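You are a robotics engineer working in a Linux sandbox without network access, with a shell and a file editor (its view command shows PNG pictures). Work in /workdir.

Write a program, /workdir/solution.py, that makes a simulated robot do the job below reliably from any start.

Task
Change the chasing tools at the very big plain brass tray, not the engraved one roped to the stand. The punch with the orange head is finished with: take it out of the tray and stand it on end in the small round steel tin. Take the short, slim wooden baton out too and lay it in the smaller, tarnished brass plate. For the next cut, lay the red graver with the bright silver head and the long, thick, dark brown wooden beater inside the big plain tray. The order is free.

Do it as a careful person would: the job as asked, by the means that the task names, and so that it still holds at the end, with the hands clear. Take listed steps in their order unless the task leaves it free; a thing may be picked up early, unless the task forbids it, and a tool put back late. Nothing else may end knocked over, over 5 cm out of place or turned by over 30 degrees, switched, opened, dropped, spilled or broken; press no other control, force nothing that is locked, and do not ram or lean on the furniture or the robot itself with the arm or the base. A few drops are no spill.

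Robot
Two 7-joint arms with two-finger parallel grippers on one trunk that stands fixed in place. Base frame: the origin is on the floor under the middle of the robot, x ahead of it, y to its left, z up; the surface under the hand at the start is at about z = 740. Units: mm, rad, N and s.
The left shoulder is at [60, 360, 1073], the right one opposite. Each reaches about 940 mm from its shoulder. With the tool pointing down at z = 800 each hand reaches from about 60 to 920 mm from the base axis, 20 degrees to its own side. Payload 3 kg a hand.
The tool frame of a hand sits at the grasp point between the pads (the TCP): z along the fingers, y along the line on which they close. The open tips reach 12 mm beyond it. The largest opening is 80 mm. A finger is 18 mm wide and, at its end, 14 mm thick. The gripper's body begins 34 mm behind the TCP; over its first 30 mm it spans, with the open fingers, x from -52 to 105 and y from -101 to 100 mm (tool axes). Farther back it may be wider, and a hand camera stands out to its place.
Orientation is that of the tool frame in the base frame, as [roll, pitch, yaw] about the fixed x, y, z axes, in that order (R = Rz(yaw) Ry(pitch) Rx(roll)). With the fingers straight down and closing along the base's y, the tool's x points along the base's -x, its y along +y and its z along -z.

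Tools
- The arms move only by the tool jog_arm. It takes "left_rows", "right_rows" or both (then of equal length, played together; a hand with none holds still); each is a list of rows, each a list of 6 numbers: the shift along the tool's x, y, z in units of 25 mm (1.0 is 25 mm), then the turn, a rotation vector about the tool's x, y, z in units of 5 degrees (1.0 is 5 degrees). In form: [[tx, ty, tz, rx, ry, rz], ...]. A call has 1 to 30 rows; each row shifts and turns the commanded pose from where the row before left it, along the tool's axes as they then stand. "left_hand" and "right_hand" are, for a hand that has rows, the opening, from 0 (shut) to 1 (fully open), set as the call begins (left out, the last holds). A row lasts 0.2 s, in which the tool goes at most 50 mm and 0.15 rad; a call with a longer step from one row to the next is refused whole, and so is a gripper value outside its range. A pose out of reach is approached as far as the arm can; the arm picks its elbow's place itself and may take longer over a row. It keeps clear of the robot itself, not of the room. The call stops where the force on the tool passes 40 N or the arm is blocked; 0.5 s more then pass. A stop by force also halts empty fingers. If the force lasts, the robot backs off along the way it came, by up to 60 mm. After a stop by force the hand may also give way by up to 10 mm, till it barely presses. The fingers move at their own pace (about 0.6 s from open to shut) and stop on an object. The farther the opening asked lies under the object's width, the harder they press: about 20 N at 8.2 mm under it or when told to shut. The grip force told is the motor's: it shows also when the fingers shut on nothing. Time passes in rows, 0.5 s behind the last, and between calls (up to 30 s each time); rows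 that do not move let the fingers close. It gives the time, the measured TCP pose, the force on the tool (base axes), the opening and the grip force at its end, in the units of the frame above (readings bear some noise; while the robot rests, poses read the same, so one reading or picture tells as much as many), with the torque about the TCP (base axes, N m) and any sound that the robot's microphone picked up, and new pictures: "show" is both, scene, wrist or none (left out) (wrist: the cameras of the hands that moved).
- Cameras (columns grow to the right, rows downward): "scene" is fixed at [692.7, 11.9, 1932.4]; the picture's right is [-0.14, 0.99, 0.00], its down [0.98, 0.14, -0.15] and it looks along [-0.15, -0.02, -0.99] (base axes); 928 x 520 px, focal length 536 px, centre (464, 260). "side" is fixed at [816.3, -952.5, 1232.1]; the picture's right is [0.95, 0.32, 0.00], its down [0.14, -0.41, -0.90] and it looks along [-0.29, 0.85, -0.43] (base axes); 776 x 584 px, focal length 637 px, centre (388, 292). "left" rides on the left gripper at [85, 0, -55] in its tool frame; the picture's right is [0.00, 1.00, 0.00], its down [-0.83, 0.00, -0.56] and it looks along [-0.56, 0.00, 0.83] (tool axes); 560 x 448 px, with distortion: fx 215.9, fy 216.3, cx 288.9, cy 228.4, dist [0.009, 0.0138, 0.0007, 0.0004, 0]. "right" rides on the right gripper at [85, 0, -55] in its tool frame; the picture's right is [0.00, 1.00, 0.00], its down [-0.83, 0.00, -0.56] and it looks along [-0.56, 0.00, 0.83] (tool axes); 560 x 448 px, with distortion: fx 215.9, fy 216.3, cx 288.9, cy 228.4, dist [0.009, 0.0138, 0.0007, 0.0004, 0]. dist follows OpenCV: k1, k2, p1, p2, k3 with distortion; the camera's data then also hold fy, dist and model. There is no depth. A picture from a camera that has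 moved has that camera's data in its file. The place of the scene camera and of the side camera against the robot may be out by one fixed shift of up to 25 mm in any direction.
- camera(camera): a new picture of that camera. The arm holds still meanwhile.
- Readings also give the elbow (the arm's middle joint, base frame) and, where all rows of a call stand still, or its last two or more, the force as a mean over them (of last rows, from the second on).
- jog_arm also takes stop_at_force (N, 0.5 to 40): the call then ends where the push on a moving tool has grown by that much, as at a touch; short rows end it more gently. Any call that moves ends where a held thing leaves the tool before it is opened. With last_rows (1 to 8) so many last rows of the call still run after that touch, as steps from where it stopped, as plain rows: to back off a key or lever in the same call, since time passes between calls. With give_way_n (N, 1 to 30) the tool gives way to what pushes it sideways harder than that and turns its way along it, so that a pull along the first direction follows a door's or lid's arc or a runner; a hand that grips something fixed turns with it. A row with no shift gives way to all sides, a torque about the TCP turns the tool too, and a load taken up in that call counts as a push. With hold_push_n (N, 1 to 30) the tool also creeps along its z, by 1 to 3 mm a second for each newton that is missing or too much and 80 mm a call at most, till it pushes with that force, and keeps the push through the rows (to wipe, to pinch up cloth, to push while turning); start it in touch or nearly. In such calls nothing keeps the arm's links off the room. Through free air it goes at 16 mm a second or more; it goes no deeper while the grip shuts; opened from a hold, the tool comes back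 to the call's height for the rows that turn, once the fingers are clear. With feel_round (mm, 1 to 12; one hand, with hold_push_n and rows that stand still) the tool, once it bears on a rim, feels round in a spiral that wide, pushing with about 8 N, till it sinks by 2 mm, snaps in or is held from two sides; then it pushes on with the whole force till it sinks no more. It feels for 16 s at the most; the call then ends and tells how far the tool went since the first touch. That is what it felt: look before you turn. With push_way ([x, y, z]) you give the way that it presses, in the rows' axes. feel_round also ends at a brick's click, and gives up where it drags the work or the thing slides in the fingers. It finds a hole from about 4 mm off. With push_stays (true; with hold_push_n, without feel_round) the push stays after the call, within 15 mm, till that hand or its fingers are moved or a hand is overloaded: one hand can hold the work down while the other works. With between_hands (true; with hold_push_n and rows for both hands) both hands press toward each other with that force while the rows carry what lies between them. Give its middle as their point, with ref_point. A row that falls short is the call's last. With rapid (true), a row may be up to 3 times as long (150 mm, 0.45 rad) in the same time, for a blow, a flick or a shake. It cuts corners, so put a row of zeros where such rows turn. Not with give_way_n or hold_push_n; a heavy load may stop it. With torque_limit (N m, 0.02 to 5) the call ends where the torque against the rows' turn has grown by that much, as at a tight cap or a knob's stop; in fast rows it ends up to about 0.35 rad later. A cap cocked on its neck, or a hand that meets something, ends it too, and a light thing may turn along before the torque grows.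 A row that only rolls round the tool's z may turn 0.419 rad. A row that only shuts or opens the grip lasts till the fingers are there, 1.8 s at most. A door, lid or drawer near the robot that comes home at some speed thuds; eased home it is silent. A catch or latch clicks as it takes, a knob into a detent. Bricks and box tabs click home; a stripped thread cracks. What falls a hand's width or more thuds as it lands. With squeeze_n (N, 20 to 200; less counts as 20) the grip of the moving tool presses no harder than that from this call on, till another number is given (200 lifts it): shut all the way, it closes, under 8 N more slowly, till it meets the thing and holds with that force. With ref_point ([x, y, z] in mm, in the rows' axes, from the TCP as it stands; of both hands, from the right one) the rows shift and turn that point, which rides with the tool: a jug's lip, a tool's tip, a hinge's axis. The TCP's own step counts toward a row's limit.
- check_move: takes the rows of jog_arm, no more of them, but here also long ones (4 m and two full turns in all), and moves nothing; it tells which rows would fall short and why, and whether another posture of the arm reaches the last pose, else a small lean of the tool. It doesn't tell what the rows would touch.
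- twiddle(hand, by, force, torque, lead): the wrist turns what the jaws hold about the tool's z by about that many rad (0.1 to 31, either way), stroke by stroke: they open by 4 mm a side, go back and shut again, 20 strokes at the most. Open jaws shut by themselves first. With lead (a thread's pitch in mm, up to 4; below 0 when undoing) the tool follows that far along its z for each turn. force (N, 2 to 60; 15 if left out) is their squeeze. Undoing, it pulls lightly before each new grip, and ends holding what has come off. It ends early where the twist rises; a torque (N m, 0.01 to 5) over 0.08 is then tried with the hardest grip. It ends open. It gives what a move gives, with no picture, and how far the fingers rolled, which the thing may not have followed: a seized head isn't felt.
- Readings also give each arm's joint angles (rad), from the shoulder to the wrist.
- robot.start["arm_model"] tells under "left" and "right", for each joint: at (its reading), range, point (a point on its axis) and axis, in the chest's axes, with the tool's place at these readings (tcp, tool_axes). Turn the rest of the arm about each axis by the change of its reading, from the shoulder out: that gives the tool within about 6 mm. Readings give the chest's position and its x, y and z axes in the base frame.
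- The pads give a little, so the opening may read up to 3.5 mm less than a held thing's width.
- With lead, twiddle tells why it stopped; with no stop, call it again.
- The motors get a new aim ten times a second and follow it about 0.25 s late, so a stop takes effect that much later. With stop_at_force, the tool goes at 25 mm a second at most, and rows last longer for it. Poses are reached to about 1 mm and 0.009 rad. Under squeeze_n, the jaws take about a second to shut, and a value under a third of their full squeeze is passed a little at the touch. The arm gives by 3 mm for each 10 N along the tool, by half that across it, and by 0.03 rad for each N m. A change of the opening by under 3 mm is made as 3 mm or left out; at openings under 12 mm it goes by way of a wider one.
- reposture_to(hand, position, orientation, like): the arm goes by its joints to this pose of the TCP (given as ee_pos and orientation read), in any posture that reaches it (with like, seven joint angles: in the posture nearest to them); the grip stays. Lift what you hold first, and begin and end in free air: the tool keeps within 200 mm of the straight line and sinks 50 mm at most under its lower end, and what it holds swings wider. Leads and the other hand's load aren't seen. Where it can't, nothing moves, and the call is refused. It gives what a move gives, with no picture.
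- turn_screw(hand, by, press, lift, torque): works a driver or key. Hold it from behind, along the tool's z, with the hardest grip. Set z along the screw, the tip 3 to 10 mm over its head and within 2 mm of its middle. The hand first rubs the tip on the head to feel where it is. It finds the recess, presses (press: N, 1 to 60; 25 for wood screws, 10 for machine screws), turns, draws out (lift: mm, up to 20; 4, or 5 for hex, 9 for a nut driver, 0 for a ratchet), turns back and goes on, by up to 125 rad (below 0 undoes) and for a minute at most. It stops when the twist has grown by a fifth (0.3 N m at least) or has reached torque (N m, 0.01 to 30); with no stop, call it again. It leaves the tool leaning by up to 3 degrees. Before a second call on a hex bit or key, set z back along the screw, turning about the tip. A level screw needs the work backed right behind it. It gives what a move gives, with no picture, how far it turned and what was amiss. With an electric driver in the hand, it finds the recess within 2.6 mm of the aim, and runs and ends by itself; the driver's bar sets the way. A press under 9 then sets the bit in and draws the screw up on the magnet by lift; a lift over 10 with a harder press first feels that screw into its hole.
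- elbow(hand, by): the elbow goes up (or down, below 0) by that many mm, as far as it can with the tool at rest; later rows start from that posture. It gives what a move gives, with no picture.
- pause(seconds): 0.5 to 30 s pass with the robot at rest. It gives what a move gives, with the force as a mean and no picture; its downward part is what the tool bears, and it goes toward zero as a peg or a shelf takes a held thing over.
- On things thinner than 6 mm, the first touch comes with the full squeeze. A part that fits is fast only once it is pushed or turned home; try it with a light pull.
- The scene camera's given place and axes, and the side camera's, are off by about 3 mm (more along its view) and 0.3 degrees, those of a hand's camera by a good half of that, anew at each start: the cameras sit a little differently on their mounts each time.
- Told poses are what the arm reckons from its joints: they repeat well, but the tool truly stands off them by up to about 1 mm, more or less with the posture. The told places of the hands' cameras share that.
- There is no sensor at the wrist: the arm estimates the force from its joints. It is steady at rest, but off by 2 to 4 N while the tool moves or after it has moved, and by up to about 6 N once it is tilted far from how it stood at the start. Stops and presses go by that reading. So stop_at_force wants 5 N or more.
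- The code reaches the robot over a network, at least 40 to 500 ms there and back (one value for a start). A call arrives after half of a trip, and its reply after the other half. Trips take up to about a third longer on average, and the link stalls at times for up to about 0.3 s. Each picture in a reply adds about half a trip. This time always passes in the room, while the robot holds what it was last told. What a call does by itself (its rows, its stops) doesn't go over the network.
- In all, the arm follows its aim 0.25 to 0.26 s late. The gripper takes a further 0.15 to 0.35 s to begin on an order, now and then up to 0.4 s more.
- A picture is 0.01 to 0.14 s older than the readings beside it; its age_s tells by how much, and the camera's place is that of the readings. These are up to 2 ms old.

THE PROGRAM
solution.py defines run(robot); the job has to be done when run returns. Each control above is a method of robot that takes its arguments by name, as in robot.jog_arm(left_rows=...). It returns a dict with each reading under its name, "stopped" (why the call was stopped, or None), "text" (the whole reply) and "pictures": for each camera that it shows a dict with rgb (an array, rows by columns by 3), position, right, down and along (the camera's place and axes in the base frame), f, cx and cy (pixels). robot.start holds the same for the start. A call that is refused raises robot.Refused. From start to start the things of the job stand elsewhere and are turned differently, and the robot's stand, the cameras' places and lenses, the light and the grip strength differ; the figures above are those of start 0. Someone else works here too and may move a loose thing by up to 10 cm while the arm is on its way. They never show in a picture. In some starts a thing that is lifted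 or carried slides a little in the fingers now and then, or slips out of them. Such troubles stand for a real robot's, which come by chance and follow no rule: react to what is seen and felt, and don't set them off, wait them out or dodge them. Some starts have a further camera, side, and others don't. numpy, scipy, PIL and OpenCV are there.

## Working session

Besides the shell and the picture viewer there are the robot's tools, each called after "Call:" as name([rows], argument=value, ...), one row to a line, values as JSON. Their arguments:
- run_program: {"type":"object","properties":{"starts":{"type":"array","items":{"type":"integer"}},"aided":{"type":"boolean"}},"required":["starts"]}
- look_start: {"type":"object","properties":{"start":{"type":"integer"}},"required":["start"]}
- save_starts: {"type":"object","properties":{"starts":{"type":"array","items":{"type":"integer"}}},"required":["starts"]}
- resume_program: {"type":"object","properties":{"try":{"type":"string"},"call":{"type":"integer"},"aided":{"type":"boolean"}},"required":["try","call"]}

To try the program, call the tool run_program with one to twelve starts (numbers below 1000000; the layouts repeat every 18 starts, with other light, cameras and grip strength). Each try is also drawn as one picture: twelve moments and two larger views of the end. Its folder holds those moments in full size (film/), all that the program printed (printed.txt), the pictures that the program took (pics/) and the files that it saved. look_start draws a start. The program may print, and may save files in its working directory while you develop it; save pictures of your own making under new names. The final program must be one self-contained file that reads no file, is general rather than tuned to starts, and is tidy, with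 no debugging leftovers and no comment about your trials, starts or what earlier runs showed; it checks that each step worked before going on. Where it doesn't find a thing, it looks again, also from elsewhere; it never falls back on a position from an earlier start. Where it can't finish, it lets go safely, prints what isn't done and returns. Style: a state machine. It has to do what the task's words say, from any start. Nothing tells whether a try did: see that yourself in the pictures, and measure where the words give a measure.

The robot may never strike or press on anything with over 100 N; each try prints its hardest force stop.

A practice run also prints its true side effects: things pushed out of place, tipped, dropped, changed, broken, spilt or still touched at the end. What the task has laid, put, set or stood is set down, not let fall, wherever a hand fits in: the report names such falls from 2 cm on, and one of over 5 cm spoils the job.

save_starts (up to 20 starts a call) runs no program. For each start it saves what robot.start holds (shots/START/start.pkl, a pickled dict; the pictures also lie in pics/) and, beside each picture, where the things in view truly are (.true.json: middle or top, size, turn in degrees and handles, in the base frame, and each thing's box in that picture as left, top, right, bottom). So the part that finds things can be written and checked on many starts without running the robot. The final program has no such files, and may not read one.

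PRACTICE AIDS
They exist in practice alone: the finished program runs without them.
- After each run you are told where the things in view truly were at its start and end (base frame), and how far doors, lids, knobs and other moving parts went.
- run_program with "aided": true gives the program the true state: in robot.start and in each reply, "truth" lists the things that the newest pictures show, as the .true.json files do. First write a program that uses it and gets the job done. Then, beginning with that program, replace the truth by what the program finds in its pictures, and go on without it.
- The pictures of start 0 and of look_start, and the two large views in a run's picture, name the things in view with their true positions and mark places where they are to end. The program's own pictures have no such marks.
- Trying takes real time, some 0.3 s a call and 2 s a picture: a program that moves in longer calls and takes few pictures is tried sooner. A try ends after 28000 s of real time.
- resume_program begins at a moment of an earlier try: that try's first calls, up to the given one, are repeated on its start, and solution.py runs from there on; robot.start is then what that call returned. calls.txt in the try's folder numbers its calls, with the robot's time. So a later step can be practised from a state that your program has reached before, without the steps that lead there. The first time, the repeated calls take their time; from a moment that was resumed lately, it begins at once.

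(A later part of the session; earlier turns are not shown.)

```bash
cd /workdir; ls -la . src dev runs; cat src/a_things.py
```

```text
.:
total 40
drwxr-xr-x  9 agent agent 4096 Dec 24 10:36 .
drwxr-xr-x 22 root  root  4096 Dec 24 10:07 ..
drwxr-xr-x  2 agent agent 4096 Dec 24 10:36 dev
drwxr-xr-x  2 agent agent 4096 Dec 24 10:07 pics
drwxr-xr-x  6 agent agent 4096 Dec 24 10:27 runs
drwxr-xr-x 20 agent agent 4096 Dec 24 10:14 shots
-rw-r--r--  1 agent agent 3650 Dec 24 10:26 solution.py
drwxr-xr-x  2 agent agent 4096 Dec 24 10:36 src
drwxr-xr-x  3 agent agent 4096 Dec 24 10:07 start0
drwxr-xr-x  2 agent agent 4096 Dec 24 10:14 v

dev:
total 56
drwxr-xr-x 2 agent agent 4096 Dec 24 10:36 .
drwxr-xr-x 9 agent agent 4096 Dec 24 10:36 ..
-rw-r--r-- 1 agent agent 2452 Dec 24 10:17 base.py
-rw-r--r-- 1 agent agent 1189 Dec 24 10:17 e1.py
-rw-r--r-- 1 agent agent 1065 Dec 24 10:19 e2.py
-rw-r--r-- 1 agent agent 1125 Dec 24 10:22 e3.py
-rw-r--r-- 1 agent agent 1198 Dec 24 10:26 e4.py
-rw-r--r-- 1 agent agent 1116 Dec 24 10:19 geo.py
-rw-r--r-- 1 agent agent 1028 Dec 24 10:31 k2.py
-rw-r--r-- 1 agent agent 2721 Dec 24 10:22 kin.py
-rw-r--r-- 1 agent agent  788 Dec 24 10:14 mont.py
-rw-r--r-- 1 agent agent 1657 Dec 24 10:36 plantest.py
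-rw-r--r-- 1 agent agent 1201 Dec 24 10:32 rect.py
-rw-r--r-- 1 agent agent  680 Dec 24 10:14 summ.py

runs:
total 24
drwxr-xr-x 6 agent agent 4096 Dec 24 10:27 .
drwxr-xr-x 9 agent agent 4096 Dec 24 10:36 ..
drwxr-xr-x 4 agent agent 4096 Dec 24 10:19 002_start0
drwxr-xr-x 4 agent agent 4096 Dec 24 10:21 003_start1
drwxr-xr-x 4 agent agent 4096 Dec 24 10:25 004_start6
drwxr-xr-x 4 agent agent 4096 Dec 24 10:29 005_start6

src:
total 40
drwxr-xr-x 2 agent agent 4096 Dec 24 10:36 .
drwxr-xr-x 9 agent agent 4096 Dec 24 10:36 ..
-rw-r--r-- 1 agent agent 5902 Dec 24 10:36 a_things.py
-rw-r--r-- 1 agent agent 9434 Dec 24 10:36 b_arm.py
-rw-r--r-- 1 agent agent 9447 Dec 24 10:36 d_plan.py
"""Change the chasing tools at the big plain brass tray.

The punch goes on end into the tin, the baton into the tarnished plate, the
graver and the beater into the tray.  Lengths are mm and angles are degrees,
in the robot's base frame, unless a comment says otherwise.
"""
import enum
import itertools
from dataclasses import dataclass, field, replace

import cv2
import numpy as np
from scipy import ndimage, optimize
from scipy.spatial.transform import Rotation

TABLE = 740.0
UP = np.array([0.0, 0.0, 1.0])
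HANDS = ("left", "right")


def unit(vector):
    return vector / np.linalg.norm(vector, axis=-1, keepdims=True)


def heading(yaw):
    return np.array([np.cos(np.radians(yaw)), np.sin(np.radians(yaw)), 0.0])


def bearing(vector):
    return float(np.degrees(np.arctan2(vector[1], vector[0])))


def wrap(angle):
    return (angle + 180.0) % 360.0 - 180.0


def apart(a, b):
    """Distance in the plane of the bench."""
    return np.linalg.norm(np.asarray(a)[..., :2] - np.asarray(b)[..., :2], axis=-1)


# ---------------------------------------------------------------- the things

@dataclass(frozen=True, eq=False)
class Vessel:
    """A round vessel; wall lists (radius, height) from the floor's edge to the rim."""
    name: str
    wall: tuple

    @property
    def floor_radius(self):
        return self.wall[0][0]

    @property
    def floor(self):
        return self.wall[0][1]

    @property
    def radius(self):
        return self.wall[-1][0]

    @property
    def height(self):
        return self.wall[-1][1]


@dataclass(frozen=True, eq=False)
class Rod:
    """A tool; widths and heights are those at its handle end and its working end."""
    name: str
    length: float
    widths: tuple
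    heights: tuple
    home: Vessel

    def width(self, along):
        return np.interp(along, (-self.length / 2, self.length / 2), self.widths)

    def height(self, along):
        return np.interp(along, (-self.length / 2, self.length / 2), self.heights)


TRAY = Vessel("big plain tray", ((165, 9.5), (179, 16), (194, 28), (209, 55), (221, 65), (230, 65)))
PLATE = Vessel("tarnished plate", ((106, 7), (114, 19), (118, 23), (121.5, 23)))
TIN = Vessel("steel tin", ((30.5, 4), (31, 70), (33.5, 70)))
PUNCH = Rod("orange-headed punch", 86, (14, 7), (14, 7), TIN)
BATON = Rod("short baton", 197, (22, 28), (18, 22), PLATE)
GRAVER = Rod("red graver", 98, (16, 8), (16, 8), TRAY)
BEATER = Rod("dark beater", 333, (36, 58), (26, 40), TRAY)
VESSELS = (TRAY, PLATE, TIN)
RODS = (BATON, GRAVER, PUNCH, BEATER)


@dataclass
class Spot:
    """Where a thing is: the middle of its underside, its heading and the slope under it."""
    at: np.ndarray
    yaw: float = 0.0
    slope: np.ndarray = field(default_factory=lambda: np.zeros(2))
    on_end: bool = False

    def level(self, points):
        """Height of the underside's plane at these points."""
        return self.at[2] + (np.asarray(points)[..., :2] - self.at[:2]) @ self.slope

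    def along(self, distance):
        points = self.at + np.multiply.outer(distance, heading(self.yaw))
        points[..., 2] = self.level(points)
        return points


class Bench(dict):
    """What is known of the bench: a Spot for each thing that has been found."""

    def vessel_at(self, point):
        for vessel in VESSELS:
            if vessel in self and apart(point, self[vessel].at) < vessel.radius:
                return vessel
        return None

    def rest(self, point, yaw):
        """The Spot of a rod that lies flat with its middle over this point."""
        vessel = self.vessel_at(point)
        if vessel is None:
            return Spot(np.array([point[0], point[1], TABLE]), yaw)
        base = self[vessel]
        return Spot(np.array([point[0], point[1], base.level(point) + vessel.floor]), yaw, base.slope)

    def is_home(self, rod):
        if rod not in self or rod.home not in self:
            return False
        spot = self[rod]
        if rod is PUNCH:
            return spot.on_end
        ends = spot.along(np.array([-0.5, 0.5]) * rod.length)
        return apart(ends, self[rod.home].at).max() < (rod.home.floor_radius + rod.home.radius) / 2

    def clearance(self, points, ignore=()):
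        """Least distance of the points from the vessels' walls and from the rods."""
        least = np.inf
        for thing, spot in self.items():
            if thing in ignore:
                continue
            if isinstance(thing, Vessel):
                table = WALL_DISTANCE[thing]
                radius = np.clip(apart(points, spot.at), 0, table.shape[1] - 1).astype(int)
                height = np.clip(points[:, 2] - spot.level(points), 0, table.shape[0] - 1).astype(int)
                distance = table[height, radius]
            elif spot.on_end:
                distance = np.hypot(np.maximum(apart(points, spot.at) - TIN.radius, 0),
                                    np.maximum(points[:, 2] - spot.at[2] - thing.length, 0))
            else:
                along = (points - spot.at) @ heading(spot.yaw)
                across = (points - spot.at) @ heading(spot.yaw + 90)
                outside = (np.abs(along) - thing.length / 2, np.abs(across) - thing.width(along) / 2,
                           points[:, 2] - spot.level(points) - thing.height(along))
                distance = np.linalg.norm(np.maximum(outside, 0), axis=0)
            least = min(least, float(distance.min()))
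        return least


def wall_distance(vessel, margin=60):
    """Table of the distance from a vessel's wall, by height and radius."""
    free = np.ones((int(vessel.height) + margin, int(vessel.radius) + margin), np.uint8)
    outline = [(vessel.floor_radius, 0), *vessel.wall, (vessel.radius, 0)]
    cv2.fillPoly(free, [np.rint(outline).astype(np.int32)], 0)
    return ndimage.distance_transform_edt(free)


WALL_DISTANCE = {vessel: wall_distance(vessel) for vessel in VESSELS}
```

```bash
cd /workdir; cat src/b_arm.py
```

```text
# ------------------------------------------------------------------ the arms

@dataclass
class Pose:
    """A pose of the TCP.

    With pitch and roll at 0 the fingers point down and the hand's camera looks
    toward yaw.  Pitch swings the fingers toward yaw, roll swings them to its left.
    """
    at: np.ndarray
    yaw: float
    pitch: float = 0.0
    roll: float = 0.0

    @property
    def axes(self):
        turn = Rotation.from_euler("ZXY", [self.yaw, self.roll, -self.pitch], degrees=True)
        return turn.as_matrix() * [-1, 1, -1]

    def moved(self, shift):
        return replace(self, at=self.at + shift)

    def at_height(self, height):
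        return self.moved((height - self.at[2]) * UP)

    def toward(self, other, share):
        mine = np.array([*self.at, self.yaw, self.pitch, self.roll])
        blend = mine + share * (np.array([*other.at, other.yaw, other.pitch, other.roll]) - mine)
        return Pose(blend[:3], *blend[3:])

    def to_base(self, points):
        return self.at + np.asarray(points) @ self.axes.T


def box_points(xs, ys, zs, spacing=8.0):
    """Points on the surface of a box."""
    grids = [np.linspace(a, b, max(2, int(np.ceil(abs(b - a) / spacing)) + 1)) for a, b in (xs, ys, zs)]
    points = np.stack(np.meshgrid(*grids), -1).reshape(-1, 3)
    return points[np.any([np.isin(points[:, k], grid[[0, -1]]) for k, grid in enumerate(grids)], axis=0)]


HAND_BODY = np.vstack([
    box_points((-20, 20), (-96, 96), (-44, -35)),           # palm
    box_points((-26, 26), (-102, 102), (-70, -45), 12),
    box_points((-32, 32), (-102, 102), (-110, -70), 16),
    box_points((-52, -26), (-17, 17), (-88, -44), 12),      # block opposite the camera
    box_points((-45, 45), (-45, 45), (-170, -110), 20),     # wrist
    [(x, y, z) for y in (-14, 0, 14)                        # camera and its stalk
     for x, z in ((78, -66), (89, -58), (100, -50), (107, -60), (113, -70), (92, -88), (55, -78))],
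])
FINGER_TIP = 12.0
FINGER_HALF_WIDTH = 9.0


def finger_points(opening):
    inner = opening / 2
    one = np.vstack([box_points((-9, 9), (inner, inner + 14), (-10, FINGER_TIP), 6),
                     box_points((-10, 10), (inner + 8, inner + 26), (-34, -20), 8)])
    return np.vstack([one, one * [1, -1, 1]])


def tip_depth(pose, opening):
    """How far the fingers reach below the TCP."""
    corner = (FINGER_HALF_WIDTH, opening / 2 + 14, FINGER_TIP)
    return float(np.abs(pose.axes[2]) @ corner)


class Kinematics:
    """Tells whether an arm takes a pose at ease, with its elbow up."""
    STRETCH = 711.0     # shoulder to wrist
    MARGIN = 0.15       # rad, from the joints' ends

    def __init__(self, model, chest):
        self.rest = np.array(model["at"])
        self.limits = np.array(model["range"])
        self.points = np.array(model["point"]) + chest
        self.axes = unit(np.array(model["axis"]))
        self.tcp = np.array(model["tcp"]) + chest
        self.tool = Rotation.from_matrix(np.array(model["tool_axes"]).T).as_matrix()
        self.shoulder = self.points[0]
        wrist = (self.tcp - self.points[5]) @ self.tool
        self.wrist_back, self.wrist_aside = wrist[2], np.hypot(*wrist[:2])

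    def azimuth(self, point):
        return bearing(point - self.shoulder)

    def spin(self, point, yaw):
        """The last joint's angle with the hand upright at this point and yaw."""
        turned = yaw - bearing(-self.tool[:, 0]) - self.azimuth(point) + self.azimuth(self.tcp)
        return self.rest[6] + np.sign(self.axes[6, 2]) * np.radians(turned)

    def unwound(self, pose):
        """The same pose, with the yaw that lies within the last joint's range."""
        middle = self.limits[6].mean()
        yaws = [wrap(pose.yaw) + turns for turns in (-360, 0, 360)]
        return replace(pose, yaw=min(yaws, key=lambda yaw: abs(self.spin(pose.at, yaw) - middle)))

    def stretch(self, pose):
        along = pose.axes[:, 2]
        flange = pose.at - self.wrist_back * along - self.shoulder
        return np.hypot(flange @ along, np.linalg.norm(np.cross(flange, along)) - self.wrist_aside)

    def forward(self, joints):
        turn, shift, points, axes = np.eye(3), np.zeros(3), [], []
        for point, axis, angle in zip(self.points, self.axes, joints - self.rest):
            points.append(turn @ point + shift)
            axes.append(turn @ axis)
            joint = cv2.Rodrigues(axis * angle)[0]
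            shift, turn = shift + turn @ (point - joint @ point), turn @ joint
        return turn @ self.tcp + shift, turn @ self.tool, np.array(points), np.array(axes)

    def reaches(self, pose):
        low, high = (self.limits + [self.MARGIN, -self.MARGIN]).T
        joints = self.rest.copy()
        joints[0] += np.sign(self.axes[0, 2]) * np.radians(self.azimuth(pose.at) - self.azimuth(self.tcp))
        joints[6] = self.spin(pose.at, pose.yaw)
        if self.stretch(pose) > self.STRETCH or not low[6] < joints[6] < high[6]:
            return False
        upright = Pose(pose.at + 100 * UP, pose.yaw)
        freedom = np.array([1, 1, 0.3, 1, 1, 1, 1])
        for share in np.clip(np.arange(-3, 22) / 8, 0, 1):
            aim = upright.toward(pose, share)
            tcp, tool, points, axes = self.forward(joints)
            error = np.r_[(aim.at - tcp) / 300, cv2.Rodrigues(aim.axes @ tool.T)[0].ravel()]
            if share == 1 and np.linalg.norm(error) < 2e-3:
                return bool(np.all((joints > low) & (joints < high)) and abs(joints[4]) < 2.0 and joints[5] > 0.05)
            jacobian = np.vstack([np.cross(axes, tcp - points).T / 300, axes.T]) * freedom
            step = freedom * (jacobian.T @ np.linalg.solve(jacobian @ jacobian.T + 1e-3 * np.eye(6), error))
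            joints += step / max(1.0, np.abs(step).max() / 0.4)
        return False


class Stopped(Exception):
    """A move was stopped or fell short."""


class Arm:
    """Moves one hand along straight lines and keeps track of the commanded pose."""
    FULL_OPENING = 80.0

    def __init__(self, robot, hand):
        self.robot, self.hand = robot, hand
        self.side = 1 if hand == "left" else -1
        self.reading = robot.start
        self.model = Kinematics(robot.start["arm_model"][hand], np.array(robot.start["chest position"]))
        self.aim = self.measured(0.0)

    def measured(self, yaw_near):
        axes = Rotation.from_euler("xyz", self.reading[self.hand + "_orientation"]).as_matrix()
        yaw, roll, pitch = Rotation.from_matrix(axes * [-1, 1, -1]).as_euler("ZXY", degrees=True)
        return Pose(np.array(self.reading[self.hand + "_ee_pos"]), yaw_near + wrap(yaw - yaw_near), -pitch, roll)

    @property
    def pose(self):
        return self.measured(self.aim.yaw)

    @property
    def opening(self):
        return self.reading[self.hand + "_grip_width"]

    def jog(self, poses, **options):
        """Play the poses as rows; returns why the call was stopped, or None."""
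        for first in range(0, len(poses), 30):
            rows = []
            for pose in poses[first:first + 30]:
                axes = self.aim.axes
                turn = Rotation.from_matrix(axes.T @ pose.axes).as_rotvec(degrees=True)
                rows.append([*map(float, (pose.at - self.aim.at) @ axes / 25), *map(float, turn / 5)])
                self.aim = pose
            self.reading = self.robot.jog_arm(**{self.hand + "_rows": rows}, **options)
            if self.reading["stopped"]:
                self.aim = self.pose
                return self.reading["stopped"]
        return None

    def line(self, start, goal, step):
        """Poses from start to goal, a step apart at the most, easing in and out."""
        turn = np.linalg.norm([goal.yaw - start.yaw, abs(goal.pitch - start.pitch) + abs(goal.roll - start.roll)])
        length = max(np.linalg.norm(goal.at - start.at) / step, turn / min(7.5, step / 4))
        count = int(np.ceil(length)) + 2
        speed = np.minimum(np.minimum(np.arange(1, count + 1), np.arange(count, 0, -1)), 3)
        if speed.max() * length > speed.sum():
            speed = np.r_[1, 2, [3] * count, 2, 1]
        return [start.toward(goal, share) for share in np.cumsum(speed) / speed.sum()]

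    def move(self, *goals, step=45.0, **options):
        """Go through the goals in free air and check the arrival."""
        poses, start = [], self.aim
        for goal in goals:
            poses += self.line(start, goal, step)
            start = goal
        for _ in range(3):
            stopped = self.jog(poses, **options)
            if stopped:
                raise Stopped(f"{self.hand} hand: {stopped}")
            here = self.pose
            if np.linalg.norm(here.at - start.at) < 3 and np.abs(here.axes - start.axes).max() < 0.025:
                return
            self.aim = here
            poses = self.line(here, start, step)
        raise Stopped(f"{self.hand} hand fell short of its goal")

    def feel(self, goal, step):
        """Go toward the goal until something is touched; returns whether it was."""
        count = max(1, int(np.ceil(np.linalg.norm(goal.at - self.aim.at) / step)))
        return bool(self.jog([self.aim.toward(goal, (k + 1) / count) for k in range(count)], stop_at_force=7))

    def grip(self, opening):
        """Set the opening and wait for the fingers."""
        self.jog([self.aim] * 5, **{self.hand + "_hand": float(np.clip(opening / self.FULL_OPENING, 0, 1))})
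```

```bash
cd /workdir; cat src/d_plan.py; cat dev/plantest.py; cat dev/rect.py
```

```text
# ------------------------------------------------------------------ planning

SAFE_GAPS = (10.0, 4.0)     # room kept round the hand: a roomy plan is tried first
PUNCH_LEAN = 10.0           # the punch is stood leaning toward the wall it will rest on
PUNCH_FOOT = 4.0            # and its point goes this far off the tin's middle


@dataclass
class Grasp:
    """A way to hold a lying rod.

    along is the place on the rod, flip is 180 where the hand's camera is on
    the working end's side, and skew is the turn that the closing jaws give the rod.
    """
    hand: str
    along: float
    flip: float
    pitch: float
    roll: float
    skew: float
    cost: float

    def opening(self, rod):
        skew = np.radians(abs(self.skew))
        across = (rod.width(self.along) + 2 * FINGER_HALF_WIDTH * np.sin(skew)) / np.cos(skew)
        return float(min(Arm.FULL_OPENING, across + (34 if rod is BEATER else 24)))

    def pose(self, rod, spot, taking):
        """The hand's pose when it takes the rod from the spot, or lays it there."""
        pose = Pose(spot.along(self.along), spot.yaw + self.flip + taking * self.skew, self.pitch, taking * self.roll)
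        lowest = tip_depth(replace(pose, roll=self.roll), self.opening(rod)) + 1
        return pose.moved(max(lowest, rod.height(self.along) - GRIP_DEPTH[rod]) * UP)


GRIP_DEPTH = {PUNCH: 8, GRAVER: 8, BATON: 2, BEATER: 8}     # of the TCP under the rod's top


def grasps(rod, final):
    """The grasps worth trying, best first; final ones suit the way to the rod's home."""
    if rod is BEATER:
        # Held on the handle's side of its balance, the handle comes to rest against the hand.
        ways = [(along, flip, pitch, 0, 0, (10 - along) / 20 + (flip == 0))
                for along in range(10, -91 if final else -141, -10) for flip, pitch in ((180, -28), (0, 18))]
    elif rod is PUNCH and final:
        ways = [(-34, 180, pitch, 0, skew, (35 + pitch) / 4 + abs(skew) / 10)
                for pitch in (-35, -30, -25) for skew in (0, -15, 15, -30, 30)]
    elif rod is BATON:
        ways = [(along, flip, pitch, roll, skew, abs(along - 4) / 10 + abs(pitch) / 12 + abs(roll) / 12 + abs(skew) / 8)
                for along, flip, pitch, roll, skew in itertools.product(
                    (4, -16, 24), (0, 180), (0, -12, 12, -24), (0, -6, 6), (0, -15, 15))]
    else:
        ways = [(along, flip, pitch, 0, skew, abs(along + 12) / 15 + abs(pitch) / 20 + abs(skew) / 15)
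                for along, flip, pitch, skew in itertools.product(
                    (-12, -24, -35, 2, 16), (0, 180), (0, -15, -30, 15), (0, -15, 15, -30, 30, -45, 45))]
    return sorted((Grasp(hand, *way) for way in ways for hand in HANDS), key=lambda grasp: grasp.cost)


@dataclass
class Hold:
    """A rod in a hand: its middle and its direction, in the tool's axes."""
    rod: Rod
    grasp: Grasp
    middle: np.ndarray
    direction: np.ndarray

    @classmethod
    def of(cls, rod, grasp, spot):
        pose = grasp.pose(rod, spot, False)
        ends = spot.along(np.array([-0.5, 0.5]) * rod.length) + np.outer(rod.heights, UP) / 2
        ends = (ends - pose.at) @ pose.axes
        return cls(rod, grasp, ends.mean(0), unit(ends[1] - ends[0]))

    def point(self, along):
        return self.middle + np.multiply.outer(along, self.direction)


@dataclass
class Plan:
    grasp: Grasp
    take: Pose
    put: Pose
    stage: Spot = None      # where the rod is laid on the way, if it cannot go straight home


class Planner:
    """Chooses a hand, a grasp and a place that are within reach and clear of the other things."""

    def __init__(self, arms, bench):
        self.arms, self.bench = arms, bench

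    def fitted(self, hand, pose, opening, rod, gap, fingers_ignore=()):
        """The pose as the arm should take it, or None if the hand does not fit there."""
        model = self.arms[hand].model
        if model.stretch(pose) > model.STRETCH:
            return None
        body = pose.to_base(HAND_BODY)
        if body[:, 2].min() < TABLE + TRAY.floor + gap or self.bench.clearance(body, (rod,)) < gap:
            return None
        if self.bench.clearance(pose.to_base(finger_points(opening)), (rod, *fingers_ignore)) < gap / 2:
            return None
        pose = model.unwound(pose)
        return pose if model.reaches(pose) else None

    def is_free(self, rod, spot, gap):
        """Whether the rod can lie there without touching another rod or the tin."""
        points = spot.along(np.linspace(-0.5, 0.5, 30) * rod.length)
        return self.bench.clearance(points, (rod, TRAY, PLATE)) > max(rod.widths) / 2 + gap

    def home_spots(self, rod, hand, near_yaw):
        """Places for a rod that is laid in its vessel, best first."""
        middle = self.bench[rod.home].at
        yaws = sorted(range(0, 360, 10), key=lambda yaw: abs(wrap(yaw - near_yaw)))
        if rod is not GRAVER:
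            return [self.bench.rest(middle, yaw) for yaw in yaws]
        # The graver goes to one side, leaving room for the beater across the middle.
        across = self.bench[BEATER].yaw if self.bench.is_home(BEATER) else self.arms["right"].model.azimuth(middle)
        return [self.bench.rest(middle + 105 * heading(across + side + turn), across + turn + end)
                for turn in (0, -20, 20, -45, 45, -70, 70) for side in (-90, 90)
                for end in sorted((0, 180), key=lambda end: abs(wrap(across + turn + end - near_yaw)))]

    def stand_pose(self, hold, yaw):
        """The hand's pose with the punch's point just over the tin's floor."""
        tin = self.bench[TIN]
        pitch = np.degrees(np.arctan2(hold.direction[0], hold.direction[2])) - PUNCH_LEAN
        pose = Pose(tin.at + (TIN.floor + 2) * UP + PUNCH_FOOT * heading(yaw), yaw, pitch)
        return pose.moved(-pose.axes @ hold.point(PUNCH.length / 2))

    def put_home(self, hold, near_yaw, gap):
        """A pose that sets the held rod down in its vessel, or None."""
        rod, grasp = hold.rod, hold.grasp
        if rod is PUNCH:
            sideways = self.arms[grasp.hand].model.azimuth(self.bench[TIN].at) - 80 * self.arms[grasp.hand].side
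            options = (self.fitted(grasp.hand, self.stand_pose(hold, yaw), 26, rod, gap, (TIN,))
                       for yaw in sorted(range(0, 360, 10), key=lambda yaw: abs(wrap(yaw - sideways))))
        else:
            options = (self.fitted(grasp.hand, grasp.pose(rod, spot, False), grasp.opening(rod), rod, gap)
                       for spot in self.home_spots(rod, grasp.hand, near_yaw) if self.is_free(rod, spot, gap))
        return next(filter(None, options), None)

    def takes(self, rod, spot, final, gap, prefer=None):
        """The grasps that fit at the spot, each with its pose."""
        def cost(grasp):
            arm = self.arms[grasp.hand]
            twist = abs(wrap(spot.yaw + grasp.flip - arm.model.azimuth(spot.at)))
            reach = abs(apart(spot.at, arm.model.shoulder) - 550)
            kept = prefer is not None and (grasp.hand, grasp.flip) == (prefer.hand, prefer.flip)
            return grasp.cost + twist / 300 + reach / 400 - 1.5 * kept
        for grasp in sorted(grasps(rod, final), key=cost):
            pose = self.fitted(grasp.hand, grasp.pose(rod, spot, True), grasp.opening(rod), rod, gap)
            if pose:
                yield grasp, pose

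    def direct(self, rod, spot, gap, prefer=None):
        tried = set()
        for grasp, take in self.takes(rod, spot, True, gap, prefer):
            kind = (grasp.hand, grasp.along, grasp.flip, grasp.pitch)
            if kind not in tried:
                tried.add(kind)
                put = self.put_home(Hold.of(rod, grasp, spot), spot.yaw, gap)
                if put:
                    return Plan(grasp, take, put)
        return None

    def stages(self, rod):
        """Places where a rod may be laid on its way, to be taken again in a better grasp."""
        spot = self.bench[rod]
        if rod is BEATER and self.bench.vessel_at(spot.at) is None:
            nearer = [self.bench.rest(spot.at + pull * heading(spot.yaw + 180 + turn), spot.yaw)
                      for pull in (60, 100, 140) for turn in (0, -30, 30, -60, 60, 180)]
            return [stage for stage in nearer
                    if self.bench.clearance(stage.along(np.linspace(-0.5, 0.5, 30) * rod.length), (rod,)) > 35]
        middle = self.bench[TRAY].at
        toward = self.arms["right"].model.azimuth(middle)
        room = TRAY.floor_radius - rod.length / 2
        return [self.bench.rest(middle - share * room * heading(toward), toward + turn)
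                for share in (0.4, 0) for turn in (-90, 90, -45, 135, 0, 180)]

    def staged(self, rod, gap, prefer):
        for stage in self.stages(rod):
            if self.is_free(rod, stage, gap) and self.direct(rod, stage, gap):
                for grasp, take in itertools.islice(self.takes(rod, self.bench[rod], False, gap, prefer), 40):
                    put = self.fitted(grasp.hand, grasp.pose(rod, stage, False), grasp.opening(rod), rod, gap)
                    if put:
                        return Plan(grasp, take, put, stage)
        return None

    def plan(self, rod, prefer=None):
        straight = (self.direct(rod, self.bench[rod], gap, prefer) for gap in SAFE_GAPS)
        by_stage = (self.staged(rod, gap, prefer) for gap in SAFE_GAPS)
        return next(filter(None, itertools.chain(straight, by_stage)), None)

import sys, pickle, json, time
exec(''.join(open(f'src/{n}.py').read() for n in ('a_things','b_arm','d_plan')))
np.set_printoptions(precision=1, suppress=True)
NAMES={'orange-headed punch':PUNCH,'punch tin':TIN,'short wooden baton':BATON,'tarnished brass plate':PLATE,'red graver':GRAVER,'big blank tray':TRAY,'dark wooden beater':BEATER}
class R: pass
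def setup(s):
    r=R(); r.start=pickle.load(open(f'shots/{s}/start.pkl','rb'))
    T={NAMES[t['name']]:t for t in json.load(open(f'shots/{s}/pics/000_scene.true.json'))['things'] if t['name'] in NAMES}
    b=Bench()
    for v in VESSELS: b[v]=Spot(np.array([*T[v]['centre'][:2],740.]),0,np.array([0.033,0]) if v is TRAY else np.zeros(2))
    for rod in RODS: b[rod]=b.rest(T[rod]['centre'],T[rod]['yaw']+(90 if rod in (PUNCH,GRAVER) else 0))
    b[BEATER].at[2]=745
    return {h:Arm(r,h) for h in HANDS},b
if __name__=='__main__':
  for s in range(18):
    arms,b=setup(s); P=Planner(arms,b); print('==',s)
    for rod in RODS:
        for k in range(2):
            t=time.time(); p=P.plan(rod)
            if p is None: print('  ',rod.name,'NONE',round(time.time()-t,1)); break
            g=p.grasp
            print('   %-8s %-5s s%4d flip%4d p%4d r%3d sk%4d take y%5.0f | put %s y%5.0f p%3.0f  %s  %.1fs'%(rod.name.split()[-1],g.hand,g.along,g.flip,g.pitch,g.roll,g.skew,p.take.yaw,p.put.at,p.put.yaw,p.put.pitch,'STAGE' if p.stage else '',time.time()-t))
            if p.stage: b[rod]=p.stage; continue
            if rod is PUNCH: b[rod]=Spot(b[TIN].at+4*UP,on_end=True)
            else:
                yaw=p.put.yaw-g.flip; b[rod]=b.rest(p.put.at-g.along*heading(yaw),yaw)
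            break
import json, cv2, numpy as np
def load(png):
    c=json.load(open(png[:-4]+'.json')); c={k:(np.array(v) if isinstance(v,list) else v) for k,v in c.items()}
    c['rgb']=cv2.imread(png)[...,::-1].copy(); return c
def project(c,P):
    X=(P-c['position'])@np.array([c['right'],c['down'],c['along']]).T
    x,y=X[...,0]/X[...,2],X[...,1]/X[...,2]
    if 'dist' in c:
        k1,k2,p1,p2,k3=c['dist']; r2=x*x+y*y; g=1+r2*(k1+r2*(k2+r2*k3))
        x,y=x*g+2*p1*x*y+p2*(r2+2*x*x),y*g+p1*(r2+2*y*y)+2*p2*x*y
    return c['f']*x+c['cx'],c.get('fy',c['f'])*y+c['cy']
def strip(c,cen,yaw,L,W,res,grid=10):
    u=np.array([np.cos(np.radians(yaw)),np.sin(np.radians(yaw)),0]); v=np.array([u[1],-u[0],0])
    a,b=np.meshgrid(np.arange(-L,L,res),np.arange(-W,W,res))
    U,V=project(c,np.array(cen)+a[...,None]*u+b[...,None]*v)
    o=cv2.remap(c['rgb'][...,::-1].copy(),U.astype('f4'),V.astype('f4'),cv2.INTER_CUBIC)
    if grid:
        for t in np.arange(-(L//grid)*grid,L,grid):
            x=int((t+L)/res); cv2.line(o,(x,0),(x,8),(0,255,0),1); cv2.putText(o,'%d'%t,(x-8,20),0,0.35,(0,255,0))
            for s in np.arange(-(W//grid)*grid,W,grid): cv2.circle(o,(x,int((s+W)/res)),1,(0,255,0),-1)
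    return o
```

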